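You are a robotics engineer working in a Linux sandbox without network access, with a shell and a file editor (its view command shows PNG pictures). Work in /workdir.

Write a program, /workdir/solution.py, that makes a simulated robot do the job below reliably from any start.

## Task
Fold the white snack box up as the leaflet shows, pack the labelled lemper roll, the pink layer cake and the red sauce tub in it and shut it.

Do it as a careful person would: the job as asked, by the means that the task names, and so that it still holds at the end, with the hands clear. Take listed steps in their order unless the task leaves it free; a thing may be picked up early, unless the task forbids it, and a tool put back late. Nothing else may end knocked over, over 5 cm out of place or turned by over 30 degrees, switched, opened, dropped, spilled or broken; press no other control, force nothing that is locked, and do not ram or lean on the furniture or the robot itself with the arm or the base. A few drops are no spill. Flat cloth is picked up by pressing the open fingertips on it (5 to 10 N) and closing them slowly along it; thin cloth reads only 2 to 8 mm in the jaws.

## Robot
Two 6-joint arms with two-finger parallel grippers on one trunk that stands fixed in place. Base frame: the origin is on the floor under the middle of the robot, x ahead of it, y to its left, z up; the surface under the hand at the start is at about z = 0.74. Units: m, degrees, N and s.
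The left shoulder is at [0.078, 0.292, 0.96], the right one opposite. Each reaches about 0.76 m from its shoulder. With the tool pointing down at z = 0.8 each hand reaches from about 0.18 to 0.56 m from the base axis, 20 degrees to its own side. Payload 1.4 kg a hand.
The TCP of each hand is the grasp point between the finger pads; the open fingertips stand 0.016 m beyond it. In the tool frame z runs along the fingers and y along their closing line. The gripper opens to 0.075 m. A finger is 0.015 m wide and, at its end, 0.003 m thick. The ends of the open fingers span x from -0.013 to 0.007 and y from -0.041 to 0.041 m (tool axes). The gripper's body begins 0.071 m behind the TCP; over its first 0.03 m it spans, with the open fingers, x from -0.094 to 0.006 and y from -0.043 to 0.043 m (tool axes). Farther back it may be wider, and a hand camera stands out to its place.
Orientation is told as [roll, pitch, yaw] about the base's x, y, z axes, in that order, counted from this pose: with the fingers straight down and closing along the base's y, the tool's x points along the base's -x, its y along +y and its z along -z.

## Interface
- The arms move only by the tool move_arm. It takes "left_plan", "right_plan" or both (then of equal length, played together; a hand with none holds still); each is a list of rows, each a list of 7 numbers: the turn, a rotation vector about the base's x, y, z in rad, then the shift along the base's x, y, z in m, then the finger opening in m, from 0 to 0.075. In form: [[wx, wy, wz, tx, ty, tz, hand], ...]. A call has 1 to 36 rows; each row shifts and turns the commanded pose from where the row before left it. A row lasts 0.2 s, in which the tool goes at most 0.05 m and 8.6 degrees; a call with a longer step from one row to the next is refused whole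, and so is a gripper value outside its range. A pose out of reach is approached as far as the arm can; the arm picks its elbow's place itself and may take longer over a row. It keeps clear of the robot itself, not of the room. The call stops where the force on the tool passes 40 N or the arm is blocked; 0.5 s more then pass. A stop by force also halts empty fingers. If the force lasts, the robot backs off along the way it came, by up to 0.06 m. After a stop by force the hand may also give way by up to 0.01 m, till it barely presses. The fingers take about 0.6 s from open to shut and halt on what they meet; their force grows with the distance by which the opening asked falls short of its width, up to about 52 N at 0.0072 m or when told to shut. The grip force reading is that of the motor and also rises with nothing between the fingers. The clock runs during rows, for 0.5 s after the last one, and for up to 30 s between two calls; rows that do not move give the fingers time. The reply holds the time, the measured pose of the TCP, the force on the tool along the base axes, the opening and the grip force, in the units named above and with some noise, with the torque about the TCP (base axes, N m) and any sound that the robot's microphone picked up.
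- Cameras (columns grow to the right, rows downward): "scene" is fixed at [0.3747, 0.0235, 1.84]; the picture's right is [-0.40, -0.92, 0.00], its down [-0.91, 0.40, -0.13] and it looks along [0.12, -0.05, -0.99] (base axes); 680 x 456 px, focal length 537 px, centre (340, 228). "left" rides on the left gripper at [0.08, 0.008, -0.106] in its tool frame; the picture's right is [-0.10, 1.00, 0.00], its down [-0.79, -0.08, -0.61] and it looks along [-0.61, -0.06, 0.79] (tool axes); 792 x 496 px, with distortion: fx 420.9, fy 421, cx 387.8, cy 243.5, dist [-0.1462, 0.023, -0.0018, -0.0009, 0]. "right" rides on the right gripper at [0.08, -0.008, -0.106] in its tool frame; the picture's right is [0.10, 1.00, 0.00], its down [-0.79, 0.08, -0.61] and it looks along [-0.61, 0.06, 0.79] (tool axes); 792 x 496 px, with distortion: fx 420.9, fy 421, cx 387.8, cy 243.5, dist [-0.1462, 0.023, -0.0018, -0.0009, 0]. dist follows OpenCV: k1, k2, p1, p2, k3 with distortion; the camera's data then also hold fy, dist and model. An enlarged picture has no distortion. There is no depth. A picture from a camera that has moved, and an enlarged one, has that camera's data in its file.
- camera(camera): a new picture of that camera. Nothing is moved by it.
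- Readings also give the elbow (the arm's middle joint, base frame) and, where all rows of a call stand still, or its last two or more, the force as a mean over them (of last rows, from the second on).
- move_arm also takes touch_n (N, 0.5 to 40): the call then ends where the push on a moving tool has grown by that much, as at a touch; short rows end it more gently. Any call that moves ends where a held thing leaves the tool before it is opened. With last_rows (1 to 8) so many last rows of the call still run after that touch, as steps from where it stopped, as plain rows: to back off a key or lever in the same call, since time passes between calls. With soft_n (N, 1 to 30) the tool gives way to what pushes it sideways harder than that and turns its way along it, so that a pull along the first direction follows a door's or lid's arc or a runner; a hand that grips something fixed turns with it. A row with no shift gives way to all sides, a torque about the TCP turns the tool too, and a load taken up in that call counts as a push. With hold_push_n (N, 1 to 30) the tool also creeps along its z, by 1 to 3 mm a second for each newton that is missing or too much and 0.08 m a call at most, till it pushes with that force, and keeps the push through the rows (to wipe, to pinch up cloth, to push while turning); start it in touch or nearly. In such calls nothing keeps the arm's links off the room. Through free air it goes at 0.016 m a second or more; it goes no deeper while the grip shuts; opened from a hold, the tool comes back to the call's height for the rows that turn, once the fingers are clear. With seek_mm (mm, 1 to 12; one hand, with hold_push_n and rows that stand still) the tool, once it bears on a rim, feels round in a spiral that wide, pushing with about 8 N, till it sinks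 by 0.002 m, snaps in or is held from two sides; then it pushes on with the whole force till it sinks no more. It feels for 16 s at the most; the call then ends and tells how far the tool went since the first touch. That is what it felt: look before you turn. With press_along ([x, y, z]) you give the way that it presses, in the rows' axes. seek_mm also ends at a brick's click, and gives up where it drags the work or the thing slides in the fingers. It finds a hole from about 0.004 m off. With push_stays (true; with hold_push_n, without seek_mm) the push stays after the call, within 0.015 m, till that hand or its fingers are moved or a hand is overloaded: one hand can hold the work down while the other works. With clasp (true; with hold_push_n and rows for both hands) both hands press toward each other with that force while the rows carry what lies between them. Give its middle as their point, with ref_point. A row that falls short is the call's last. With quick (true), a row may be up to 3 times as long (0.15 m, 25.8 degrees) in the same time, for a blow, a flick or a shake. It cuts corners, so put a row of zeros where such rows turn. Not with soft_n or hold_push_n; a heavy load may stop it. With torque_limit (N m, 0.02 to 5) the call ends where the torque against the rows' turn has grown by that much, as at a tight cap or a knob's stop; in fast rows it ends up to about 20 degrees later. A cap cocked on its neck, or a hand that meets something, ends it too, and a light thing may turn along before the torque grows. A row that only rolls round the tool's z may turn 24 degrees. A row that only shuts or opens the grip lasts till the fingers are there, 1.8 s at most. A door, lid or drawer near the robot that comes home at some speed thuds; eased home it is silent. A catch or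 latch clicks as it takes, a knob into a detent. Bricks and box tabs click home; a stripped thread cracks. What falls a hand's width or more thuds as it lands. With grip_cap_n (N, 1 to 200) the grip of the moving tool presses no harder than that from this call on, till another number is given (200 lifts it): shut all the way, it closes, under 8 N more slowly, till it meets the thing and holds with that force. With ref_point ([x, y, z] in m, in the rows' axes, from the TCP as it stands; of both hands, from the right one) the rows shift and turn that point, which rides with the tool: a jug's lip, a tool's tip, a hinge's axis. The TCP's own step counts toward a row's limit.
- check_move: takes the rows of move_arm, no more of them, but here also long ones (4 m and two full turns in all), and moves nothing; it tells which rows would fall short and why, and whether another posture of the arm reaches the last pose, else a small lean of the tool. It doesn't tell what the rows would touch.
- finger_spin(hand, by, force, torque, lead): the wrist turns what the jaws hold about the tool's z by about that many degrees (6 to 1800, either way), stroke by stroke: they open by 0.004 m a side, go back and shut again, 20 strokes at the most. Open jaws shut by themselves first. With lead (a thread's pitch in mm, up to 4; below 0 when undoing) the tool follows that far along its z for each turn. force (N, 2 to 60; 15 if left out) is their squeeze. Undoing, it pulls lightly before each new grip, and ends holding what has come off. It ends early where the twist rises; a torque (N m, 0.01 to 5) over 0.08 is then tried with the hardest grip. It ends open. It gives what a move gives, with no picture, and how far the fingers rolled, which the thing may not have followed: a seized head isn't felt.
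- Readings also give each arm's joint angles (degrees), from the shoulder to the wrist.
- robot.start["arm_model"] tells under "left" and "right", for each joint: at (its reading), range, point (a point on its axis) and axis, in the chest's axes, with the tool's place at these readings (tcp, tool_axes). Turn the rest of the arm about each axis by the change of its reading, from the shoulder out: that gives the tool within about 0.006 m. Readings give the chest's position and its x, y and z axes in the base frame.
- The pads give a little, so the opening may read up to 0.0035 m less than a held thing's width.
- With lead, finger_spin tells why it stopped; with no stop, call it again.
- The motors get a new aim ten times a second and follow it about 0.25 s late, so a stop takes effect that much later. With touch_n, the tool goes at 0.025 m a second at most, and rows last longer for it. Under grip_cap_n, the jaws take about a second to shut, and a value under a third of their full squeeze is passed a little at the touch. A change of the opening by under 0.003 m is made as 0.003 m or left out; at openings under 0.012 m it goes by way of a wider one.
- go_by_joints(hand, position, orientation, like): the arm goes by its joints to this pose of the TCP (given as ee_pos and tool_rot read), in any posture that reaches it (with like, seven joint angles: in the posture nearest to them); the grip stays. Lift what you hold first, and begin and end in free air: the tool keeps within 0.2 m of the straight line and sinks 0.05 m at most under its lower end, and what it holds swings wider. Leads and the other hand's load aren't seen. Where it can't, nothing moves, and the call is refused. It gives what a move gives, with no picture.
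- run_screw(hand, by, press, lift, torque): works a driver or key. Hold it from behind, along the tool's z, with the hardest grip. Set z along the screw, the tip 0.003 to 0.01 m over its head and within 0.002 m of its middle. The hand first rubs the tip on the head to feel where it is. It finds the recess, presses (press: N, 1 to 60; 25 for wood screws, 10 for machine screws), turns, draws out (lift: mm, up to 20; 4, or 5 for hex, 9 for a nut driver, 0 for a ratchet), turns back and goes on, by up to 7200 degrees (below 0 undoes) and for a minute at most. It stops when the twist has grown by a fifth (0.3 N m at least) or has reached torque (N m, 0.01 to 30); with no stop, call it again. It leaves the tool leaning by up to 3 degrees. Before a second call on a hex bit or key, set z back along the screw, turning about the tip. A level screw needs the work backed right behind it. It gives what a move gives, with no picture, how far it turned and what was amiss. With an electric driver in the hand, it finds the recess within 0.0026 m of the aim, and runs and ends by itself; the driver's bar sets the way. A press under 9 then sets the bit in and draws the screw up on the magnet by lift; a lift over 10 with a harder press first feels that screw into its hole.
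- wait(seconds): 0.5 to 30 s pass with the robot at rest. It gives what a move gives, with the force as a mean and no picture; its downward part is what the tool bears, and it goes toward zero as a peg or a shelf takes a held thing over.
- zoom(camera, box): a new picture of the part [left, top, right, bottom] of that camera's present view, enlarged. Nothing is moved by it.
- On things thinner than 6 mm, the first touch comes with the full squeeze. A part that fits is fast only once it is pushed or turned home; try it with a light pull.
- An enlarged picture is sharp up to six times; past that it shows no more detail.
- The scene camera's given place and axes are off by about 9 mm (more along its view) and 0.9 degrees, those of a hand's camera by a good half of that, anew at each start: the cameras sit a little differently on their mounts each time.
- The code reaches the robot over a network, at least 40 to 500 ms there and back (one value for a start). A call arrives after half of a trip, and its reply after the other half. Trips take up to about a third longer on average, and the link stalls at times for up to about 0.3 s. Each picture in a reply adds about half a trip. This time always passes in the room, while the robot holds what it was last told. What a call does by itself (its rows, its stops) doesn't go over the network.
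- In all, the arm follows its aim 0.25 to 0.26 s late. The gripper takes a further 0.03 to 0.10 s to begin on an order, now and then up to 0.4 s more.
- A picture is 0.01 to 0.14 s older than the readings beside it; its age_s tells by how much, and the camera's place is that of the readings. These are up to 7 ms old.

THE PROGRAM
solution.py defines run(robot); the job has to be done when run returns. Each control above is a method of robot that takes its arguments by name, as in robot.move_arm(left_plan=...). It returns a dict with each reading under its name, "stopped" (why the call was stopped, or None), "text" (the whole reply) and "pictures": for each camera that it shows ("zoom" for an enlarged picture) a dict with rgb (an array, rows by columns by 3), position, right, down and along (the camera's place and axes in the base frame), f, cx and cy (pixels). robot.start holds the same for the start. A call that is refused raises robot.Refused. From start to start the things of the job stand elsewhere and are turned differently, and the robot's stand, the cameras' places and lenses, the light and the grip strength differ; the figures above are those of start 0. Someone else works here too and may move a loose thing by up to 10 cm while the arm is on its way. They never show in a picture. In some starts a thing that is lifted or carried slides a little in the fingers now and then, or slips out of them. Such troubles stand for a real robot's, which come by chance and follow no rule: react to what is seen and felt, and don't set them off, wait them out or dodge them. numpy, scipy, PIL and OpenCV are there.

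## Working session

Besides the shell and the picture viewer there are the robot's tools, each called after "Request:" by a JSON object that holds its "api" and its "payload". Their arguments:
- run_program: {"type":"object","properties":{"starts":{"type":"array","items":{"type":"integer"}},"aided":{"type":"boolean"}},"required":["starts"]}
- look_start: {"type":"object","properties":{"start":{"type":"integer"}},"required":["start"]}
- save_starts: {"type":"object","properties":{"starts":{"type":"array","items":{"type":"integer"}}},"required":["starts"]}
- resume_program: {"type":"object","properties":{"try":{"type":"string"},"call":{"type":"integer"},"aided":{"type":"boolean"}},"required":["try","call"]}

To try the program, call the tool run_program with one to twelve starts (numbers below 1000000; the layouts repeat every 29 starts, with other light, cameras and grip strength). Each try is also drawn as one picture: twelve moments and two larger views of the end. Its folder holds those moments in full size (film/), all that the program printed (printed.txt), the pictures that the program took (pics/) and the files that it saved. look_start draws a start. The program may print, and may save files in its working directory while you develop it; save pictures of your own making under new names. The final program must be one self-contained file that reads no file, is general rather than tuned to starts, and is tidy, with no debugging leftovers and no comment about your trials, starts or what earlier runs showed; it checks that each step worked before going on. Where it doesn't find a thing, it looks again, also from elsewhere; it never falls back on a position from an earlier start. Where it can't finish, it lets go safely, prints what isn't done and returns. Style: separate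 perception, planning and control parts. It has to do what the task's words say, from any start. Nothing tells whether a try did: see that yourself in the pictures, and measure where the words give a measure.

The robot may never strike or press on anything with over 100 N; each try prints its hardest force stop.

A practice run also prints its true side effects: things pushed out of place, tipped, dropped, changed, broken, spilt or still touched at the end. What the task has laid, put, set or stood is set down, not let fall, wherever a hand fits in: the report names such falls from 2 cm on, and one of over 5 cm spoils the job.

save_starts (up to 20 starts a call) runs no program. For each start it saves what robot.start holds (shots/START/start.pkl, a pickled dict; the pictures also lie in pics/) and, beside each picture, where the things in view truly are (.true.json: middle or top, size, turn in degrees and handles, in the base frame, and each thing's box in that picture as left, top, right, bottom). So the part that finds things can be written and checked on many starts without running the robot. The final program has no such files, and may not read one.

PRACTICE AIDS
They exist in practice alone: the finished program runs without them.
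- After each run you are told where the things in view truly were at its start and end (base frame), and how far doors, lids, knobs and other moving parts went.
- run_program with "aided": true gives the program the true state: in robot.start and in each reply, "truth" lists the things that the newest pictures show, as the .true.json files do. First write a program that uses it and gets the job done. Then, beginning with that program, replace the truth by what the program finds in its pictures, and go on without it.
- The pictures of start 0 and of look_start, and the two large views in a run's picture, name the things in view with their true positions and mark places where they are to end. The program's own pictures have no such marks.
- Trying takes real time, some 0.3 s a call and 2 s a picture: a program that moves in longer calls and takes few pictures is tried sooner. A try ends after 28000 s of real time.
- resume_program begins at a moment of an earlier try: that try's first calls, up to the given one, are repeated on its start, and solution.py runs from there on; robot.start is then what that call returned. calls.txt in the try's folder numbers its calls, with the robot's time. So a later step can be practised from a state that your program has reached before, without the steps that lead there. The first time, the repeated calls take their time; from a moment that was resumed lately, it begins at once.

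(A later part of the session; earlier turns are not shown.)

```bash
cd /workdir; ls src; wc src/*; cat tools/build.py
```

```text
a_math.py
b_model.py
c_vision.py
d_plan.py
e_control.py
f_senses.py
g_job.py
   156    644   4535 src/a_math.py
   242   1484  10817 src/b_model.py
   512   3359  27616 src/c_vision.py
   654   4547  34326 src/d_plan.py
   154    932   8098 src/e_control.py
    94    409   4448 src/f_senses.py
   591   2577  27925 src/g_job.py
  2403  13952 117765 total
import glob,sys
text=''.join(open(f).read() for f in sorted(glob.glob('/workdir/src/*.py')))
open('/workdir/solution.py' if sys.argv[1:]==['final'] else '/workdir/dev/core.py','w').write(text)
```

```bash
cd /workdir; cat src/a_math.py src/b_model.py
```

```text
import re
from itertools import islice

import numpy as np
import cv2
from scipy.spatial import ConvexHull, cKDTree
from scipy.spatial.transform import Rotation

# ----------------------------------------------------------------------------
# Geometry
# ----------------------------------------------------------------------------
MM = 0.001
X, Y, Z = np.eye(3)
HANDS = ('left', 'right')
SIDE = {'left': 1.0, 'right': -1.0}
OTHER = {'left': 'right', 'right': 'left'}
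TOOL_DOWN = np.diag([-1.0, 1.0, -1.0])


def vec(*v):
    return np.array(v, float)


def unit(v):
    v = np.asarray(v, float)
    return v / np.linalg.norm(v)


def level(v):
    return v * vec(1, 1, 0)


def bearing(v):
    return np.degrees(np.arctan2(v[1], v[0]))


def sind(a):
    return np.sin(np.radians(a))


def cosd(a):
    return np.cos(np.radians(a))


def wrap(a, period=360.0):
    return (a + period / 2) % period - period / 2


def exp_rot(w):
    return cv2.Rodrigues(np.asarray(w, float))[0]


def log_rot(R):
    return Rotation.from_matrix(R).as_rotvec()


def turn(axis, degrees):
    return exp_rot(np.asarray(axis, float) * np.radians(degrees))


def rot_x(t):
    c, s = np.cos(t), np.sin(t)
    return np.array([[1.0, 0, 0], [0, c, -s], [0, s, c]])


def rot_y(t):
    c, s = np.cos(t), np.sin(t)
    return np.array([[c, 0, s], [0, 1.0, 0], [-s, 0, c]])


def rot_z(t):
    c, s = np.cos(t), np.sin(t)
    return np.array([[c, -s, 0], [s, c, 0], [0, 0, 1.0]])


def from_rpy(rpy):
    return Rotation.from_euler('xyz', rpy, degrees=True).as_matrix() @ TOOL_DOWN


def to_rpy(R):
    return Rotation.from_matrix(R @ TOOL_DOWN).as_euler('xyz', degrees=True)


def tool_frame(z, x=None, y=None):
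    """Tool axes with the fingers along z and the x or y axis as near as may be to the one given."""
    z = unit(z)
    if x is not None:
        x = unit(x - z * np.dot(x, z))
        return np.column_stack([x, np.cross(z, x), z])
    y = unit(y - z * np.dot(y, z))
    return np.column_stack([np.cross(y, z), y, z])


# ----------------------------------------------------------------------------
# The arms: yaw, shoulder, elbow, wrist pitch, wrist yaw, roll
# ----------------------------------------------------------------------------
UPPER_ARM, FOREARM, FOREARM_BEND, WRIST = 0.264, 0.25224, np.radians(13.76), 0.074
WRIST_TO_TCP = vec(0.0443, 0.0, 0.166)
JOINT_RANGE = np.radians([[-148, 173], [-88, 118], [22, 175], [-88, 88], [2, 178], [-118, 118]])
JOINT_STIFFNESS = vec(80, 80, 80, 10, 10, 10)
JOINT_GIVE = vec(0.0005, 0.0005, 0.0023, 0.009, 0.012, 0.005)
SHOULDER = {hand: vec(0.06, 0.3 * SIDE[hand], 0.96) for hand in HANDS}


def arm_links(hand, q):
    """TCP, tool axes, and a point on and the direction of each joint's axis."""
    s = SIDE[hand]
    p0 = SHOULDER[hand]
    R1 = rot_z(-s * q[0])
    p1 = p0 + 0.02 * R1[:, 0]
    p2 = p1 + UPPER_ARM * (R1 @ rot_y(q[1]))[:, 2]
    p3 = p2 + FOREARM * (R1 @ rot_y(q[1] + q[2] - FOREARM_BEND))[:, 2]
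    R4 = R1 @ rot_y(q[1] + q[2] + q[3])
    p4 = p3 + WRIST * R4[:, 2]
    R5 = R4 @ rot_x(-s * (q[4] - np.pi / 2))
    R = R5 @ rot_z(-s * q[5])
    axes = np.array([-s * Z, R1[:, 1], R1[:, 1], R1[:, 1], -s * R4[:, 0], -s * R5[:, 2]])
    return p4 + R @ WRIST_TO_TCP, R, np.array([p0, p1, p2, p3, p4, p4]), axes


def forward(hand, q):
    return arm_links(hand, q)[:2]


def jacobian(hand, q):
    p, _, points, axes = arm_links(hand, q)
    return np.vstack([np.cross(axes, p - points).T, axes.T])


def inverse(hand, p, R):
    s = SIDE[hand]
    w = p - R @ WRIST_TO_TCP - SHOULDER[hand]
    yaw = np.arctan2(w[1], w[0])
    M = rot_z(-yaw) @ R
    swing = -np.arcsin(np.clip(M[1, 2], -1, 1))
    pitch = np.arctan2(M[0, 2], M[2, 2])
    if pitch < -1.0:
        pitch += 2 * np.pi
    N = rot_x(-swing) @ rot_y(-pitch) @ M
    out = np.hypot(w[0], w[1]) - 0.02 - WRIST * np.sin(pitch)
    up = w[2] - WRIST * np.cos(pitch)
    c = (out ** 2 + up ** 2 - UPPER_ARM ** 2 - FOREARM ** 2) / (2 * UPPER_ARM * FOREARM)
    if abs(c) > 1:
        return None
    bend = np.arccos(c)
    shoulder = np.arctan2(out, up) - np.arctan2(FOREARM * np.sin(bend), UPPER_ARM + FOREARM * c)
    elbow = bend + FOREARM_BEND
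    return vec(-s * yaw, shoulder, elbow, pitch - shoulder - elbow, np.pi / 2 - s * swing,
               -s * np.arctan2(N[1, 0], N[0, 0]))


def joint_margin(q):
    """Degrees left to the nearest joint limit; below zero out of reach."""
    if q is None:
        return -99.0
    return np.degrees(min((q - JOINT_RANGE[:, 0]).min(), (JOINT_RANGE[:, 1] - q).min()))


# ----------------------------------------------------------------------------
# The carton. Its frame: x to the right wall, y to the lid, z up from the table; lengths in mm.
# ----------------------------------------------------------------------------
TABLE = 0.74
HALF_CARD = 1.5


class Panel:
    """One face of the blank: its crease (a point and the direction away from it) and its cut edges."""

    def __init__(self, parent, crease, away, *cuts):
        self.parent = parent
        self.crease = vec(*crease, HALF_CARD)
        self.away = vec(*away, 0)
        self.axis = np.cross(self.away, Z)
        self.cuts = [np.array(c, float) for c in cuts]
        corners = np.vstack(self.cuts).astype(np.float32)
        self.hull = cv2.convexHull(corners, clockwise=False)[:, 0].astype(float)

    def mirrored(self, sx, sy, parent):
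        flip = vec(sx, sy)
        cuts = [(c * flip)[::int(sx * sy)] for c in self.cuts]
        return Panel(parent, self.crease[:2] * flip, self.away[:2] * flip, *cuts)


def arc(cx, cy, r, a0, a1, n):
    return [(cx + r * cosd(a), cy + r * sind(a)) for a in np.linspace(a0, a1, n)]


def carton_panels():
    """All panels, parents first. Cut edges run with the card on their left."""
    slots = [[(x - 2.6, y - 13.1), (x - 2.6, y + 13.1), (x + 2.6, y + 13.1), (x + 2.6, y - 13.1), (x - 2.6, y - 13.1)]
             for x in (-91.3, 91.3) for y in (-32.2, 32.2)]
    corners = [[(98.2 * sx, 61.5 * sy)] for sx in (-1, 1) for sy in (-1, 1)]
    P = {'base': Panel(None, (0, 0), (0, 1), *slots, *corners)}
    P['front'] = Panel('base', (0, -61.5), (0, -1), [(-95, -126), (-11, -126)], arc(0, -126, 11, 180, 0, 7),
                       [(11, -126), (95, -126)], [(95, -61.5)], [(-95, -61.5)])
    P['back'] = Panel('base', (0, 61.5), (0, 1), [(95, 126.5), (87, 126.5)], [(-87, 126.5), (-95, 126.5)],
                      [(95, 61.5)], [(-95, 61.5)])
    P['lid'] = Panel('back', (0, 126.5), (0, 1), [(87, 126.5)], [(-87, 126.5)], [(87, 239.4), (87, 246), (82, 246)],
                     [(-82, 246), (-87, 246), (-87, 239.4)])
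    P['flap'] = Panel('lid', (0, 246), (0, 1), [(82, 246)] + arc(60, 282.5, 22, 0, 90, 5)
                      + arc(-60, 282.5, 22, 90, 180, 5) + [(-82, 246)])
    ear = Panel(None, (95, 0), (1, 0), [(95, 64.8), (147.8, 64.8), (151.7, 68.8), (151.7, 108.3), (127, 122), (95, 124)])
    outer = Panel(None, (98.2, 0), (1, 0), [(98.2, -62.9), (163.3, -62.9), (163.3, -58.6)],
                  [(163.3, 58.6), (163.3, 62.9), (98.2, 62.9)])
    rim = Panel(None, (163.3, 0), (1, 0), [(163.3, -58.6), (170, -58.6)], [(170, 58.6), (163.3, 58.6)])
    tab = [(232, 20.3), (235, 22.3), (235, 42.3), (232, 44.5)]
    inner = Panel(None, (170, 0), (1, 0), [(170, -58.6), (232, -55.7)] + [(x, -y) for x, y in tab[::-1]] + tab
                  + [(232, 55.7), (170, 58.6)])
    wing = Panel(None, (87, 0), (1, 0), [(87, 129.2), (95.3, 130.6), (104.7, 134.6), (114.3, 141.6), (124, 151.7),
                                         (133, 163.2), (142.3, 179.6), (142.3, 219.4), (87, 239.4)])
    for s in (1, -1):
        P['front ear', s] = ear.mirrored(s, -1, 'front')
        P['back ear', s] = ear.mirrored(s, 1, 'back')
        P['outer', s] = outer.mirrored(s, 1, 'base')
        P['rim', s] = rim.mirrored(s, 1, ('outer', s))
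        P['inner', s] = inner.mirrored(s, 1, ('rim', s))
        P['wing', s] = wing.mirrored(s, 1, 'lid')
    return P


PANELS = carton_panels()
NAMES = list(PANELS)
CREASES = NAMES[1:]


def creases_above(name):
    return [] if name == 'base' else creases_above(PANELS[name].parent) + [name]


MOVED_BY = np.array([[c in creases_above(n) for c in CREASES] for n in NAMES], float)


class Carton:
    """Where the carton lies, how far each crease is bent (degrees) and which panel is flat on the table."""

    def __init__(self, centre, yaw, bends=None, flat='base'):
        self.centre = vec(centre[0], centre[1], TABLE)
        self.yaw, self.flat = yaw, flat
        self.bends = dict.fromkeys(CREASES, 0.0) if bends is None else dict(bends)

    def bent(self, bends):
        return Carton(self.centre, self.yaw, {**self.bends, **bends}, self.flat)

    def lying_on(self, flat):
        return Carton(self.centre, self.yaw, self.bends, flat)

    def towards(self, other, share):
        bends = {c: v + share * (other.bends[c] - v) for c, v in self.bends.items()}
        return Carton(self.centre + share * (other.centre - self.centre), self.yaw + share * wrap(other.yaw - self.yaw),
                      bends, self.flat)

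    def near(self, other, shift, twist):
        return np.linalg.norm(self.centre - other.centre) < shift and abs(wrap(self.yaw - other.yaw)) < twist

    @property
    def axes(self):
        return rot_z(np.radians(self.yaw))

    def at(self, x, y, z=0.0):
        return self.centre + self.axes @ vec(x, y, z) * MM

    def local(self, p):
        return (p - self.centre) @ self.axes / MM

    def frames(self):
        """For each panel (R, t): its point p of the flat blank (mm) is at R p MM + t."""
        F = {'base': (self.axes, self.centre)}
        for name in CREASES:
            panel = PANELS[name]
            R, t = F[panel.parent]
            fold = turn(panel.axis, self.bends[name])
            F[name] = (R @ fold, t + R @ (panel.crease - fold @ panel.crease) * MM)
        tip, origin = self.axes @ F[self.flat][0].T, F[self.flat][1]
        return {name: (tip @ R, self.centre + tip @ (t - origin)) for name, (R, t) in F.items()}

    def on(self, name, x, y, z=HALF_CARD):
        R, t = self.frames()[name]
        return R @ vec(x, y, z) * MM + t

    def normal(self, name):
        """The direction in which a panel's inner face looks."""
        return self.frames()[name][0][:, 2]

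    def pieces(self):
        """The corners of each panel."""
        return [prism(PANELS[name].hull, 0, 2 * HALF_CARD) * MM @ R.T + t for name, (R, t) in self.frames().items()]


def panel_samples(panel, spacing=9.0):
    rim = [a + (b - a) * t for a, b in zip(panel.hull, np.roll(panel.hull, -1, 0))
           for t in np.arange(0, 1, min(1, spacing / 2 / np.linalg.norm(b - a)))]
    low, high = panel.hull.min(0), panel.hull.max(0)
    grid = [(x, y) for x in np.arange(low[0], high[0], 2 * spacing) for y in np.arange(low[1], high[1], 2 * spacing)
            if cv2.pointPolygonTest(panel.hull.astype(np.float32), (x, y), False) > 0]
    flat = np.array(rim + grid)
    return np.column_stack([flat, np.full(len(flat), HALF_CARD)]) * MM


PANEL_SAMPLES = {name: panel_samples(panel) for name, panel in PANELS.items()}


def carton_points(carton, without=()):
    return np.vstack([PANEL_SAMPLES[n] @ R.T + t for n, (R, t) in carton.frames().items() if n not in without])


# ----------------------------------------------------------------------------
# The snacks. A snack's frame has x across it, y along it and z up from its foot; lengths in mm.
# ----------------------------------------------------------------------------
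def prism(outline, *levels):
    return np.array([(x, y, z) for z in levels for x, y in outline], float)


def oblong(width, length):
    return [(sx * width / 2, sy * length / 2) for sx in (-1, 1) for sy in (-1, 1)]


def disc(diameter):
    return arc(0, 0, diameter / 2, 0, 337.5, 16)


class Snack:
    """Shape and colours of a thing to pack, the grip that it bears (N), and where it stands."""

    def __init__(self, name, body, face, colour, face_colour, squeeze, foot=0 * Z, yaw=0.0):
        self.name, self.body, self.face, self.colour, self.face_colour = name, body, face, colour, face_colour
        self.squeeze, self.foot, self.yaw = squeeze, foot, yaw

    @property
    def size(self):
        return np.ptp(self.body, axis=0) * MM

    @property
    def round(self):
        return abs(self.size[0] - self.size[1]) < MM

    def at(self, foot, yaw):
        return Snack(**{**vars(self), 'foot': np.array(foot, float), 'yaw': yaw})

    def placed(self, points):
        return points * MM @ rot_z(np.radians(self.yaw)).T + self.foot

    def points(self):
        return piece_points([self.placed(self.body)])


SNACKS = [Snack('lemper roll', np.vstack([prism(oblong(38, 60), 7, 27), prism(oblong(26, 58), 0, 34)]),
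                prism(oblong(29, 56), 34), 'green', 'pale', 2.5),
          Snack('layer cake', prism(oblong(32, 60), 0, 22), prism(oblong(32, 60), 22), 'pink', 'pink', 2.0),
          Snack('sauce tub', np.vstack([prism(disc(47), 22, 26), prism(disc(40), 0)]), prism(disc(36), 26), 'red', 'pale', 4.5)]


# ----------------------------------------------------------------------------
# The robot's shape, as convex pieces given by their corners
# ----------------------------------------------------------------------------
def cuboid(xs, ys, zs):
    return np.array([(x, y, z) for x in xs for y in ys for z in zs], float)


def piece_points(pieces):
    """Corners of convex pieces and points on the lines between them."""
    return np.vstack([(c[:, None] * t + c[::3] * (1 - t)).reshape(-1, 3) for c in pieces for t in (0.2, 0.5, 0.8)] + pieces)


def rod(a, b, radius):
    axis = unit(b - a)
    u = unit(np.cross(axis, X if abs(axis[0]) < 0.7 else Y))
    ring = np.array([cosd(t) * u + sind(t) * np.cross(axis, u) for t in range(0, 360, 45)]) * radius
    return np.vstack([a + ring, b + ring])


FINGER = [np.array([(5, 0, 16), (-8, 0, 15), (6, 3, 15), (-8, 3, 15), (11, 0, -58), (11, 22, -58), (-59, 0, -58), (-59, 16, -58)], float),
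          np.array([(11, 0, -58), (11, 22, -58), (-59, 0, -58), (-59, 16, -58), (12, 0, -72), (12, 23, -72), (-90, 0, -72), (-90, 16, -72)], float)]
PALM = [cuboid((-94, 6), (-50, 50), (-95, -71)), rod(vec(-44, 0, -90), vec(-44, 0, -140), 34)]
CAMERA_MOUNT = [rod(vec(-20, 0, -125), vec(85, 0, -118), 7), cuboid((72, 106), (-24, 24), (-136, -102))]


def gripper_pieces(opening):
    """The gripper's pieces in the tool frame (m): fingers, palm, camera."""
    fingers = [(piece + vec(0, opening / MM / 2, 0)) * vec(1, s, 1) for piece in FINGER for s in (1, -1)]
    return [piece * MM for piece in fingers + PALM + CAMERA_MOUNT]


def slider_piece(opening, hand):
    """The plate that carries one finger and reaches across the hand camera's view."""
    ends = (vec(-38, 24) + opening / MM / 2) * SIDE[hand]
    return cuboid((-20, 12), ends, (-80, -66)) * MM


def arm_pieces(hand, q):
    """Wrist motor, wrist, forearm and upper arm in the base frame."""
    _, _, joints, axes = arm_links(hand, q)
    motor = rod(joints[4] - 0.035 * SIDE[hand] * axes[4], joints[4] + 0.098 * SIDE[hand] * axes[4], 0.036)
    return [motor] + [rod(joints[i], joints[i + 1], 0.048) for i in (3, 2, 1)]


def robot_pieces(hand, q, opening):
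    p, R = forward(hand, q)
    return [piece @ R.T + p for piece in gripper_pieces(opening)] + arm_pieces(hand, q)
```

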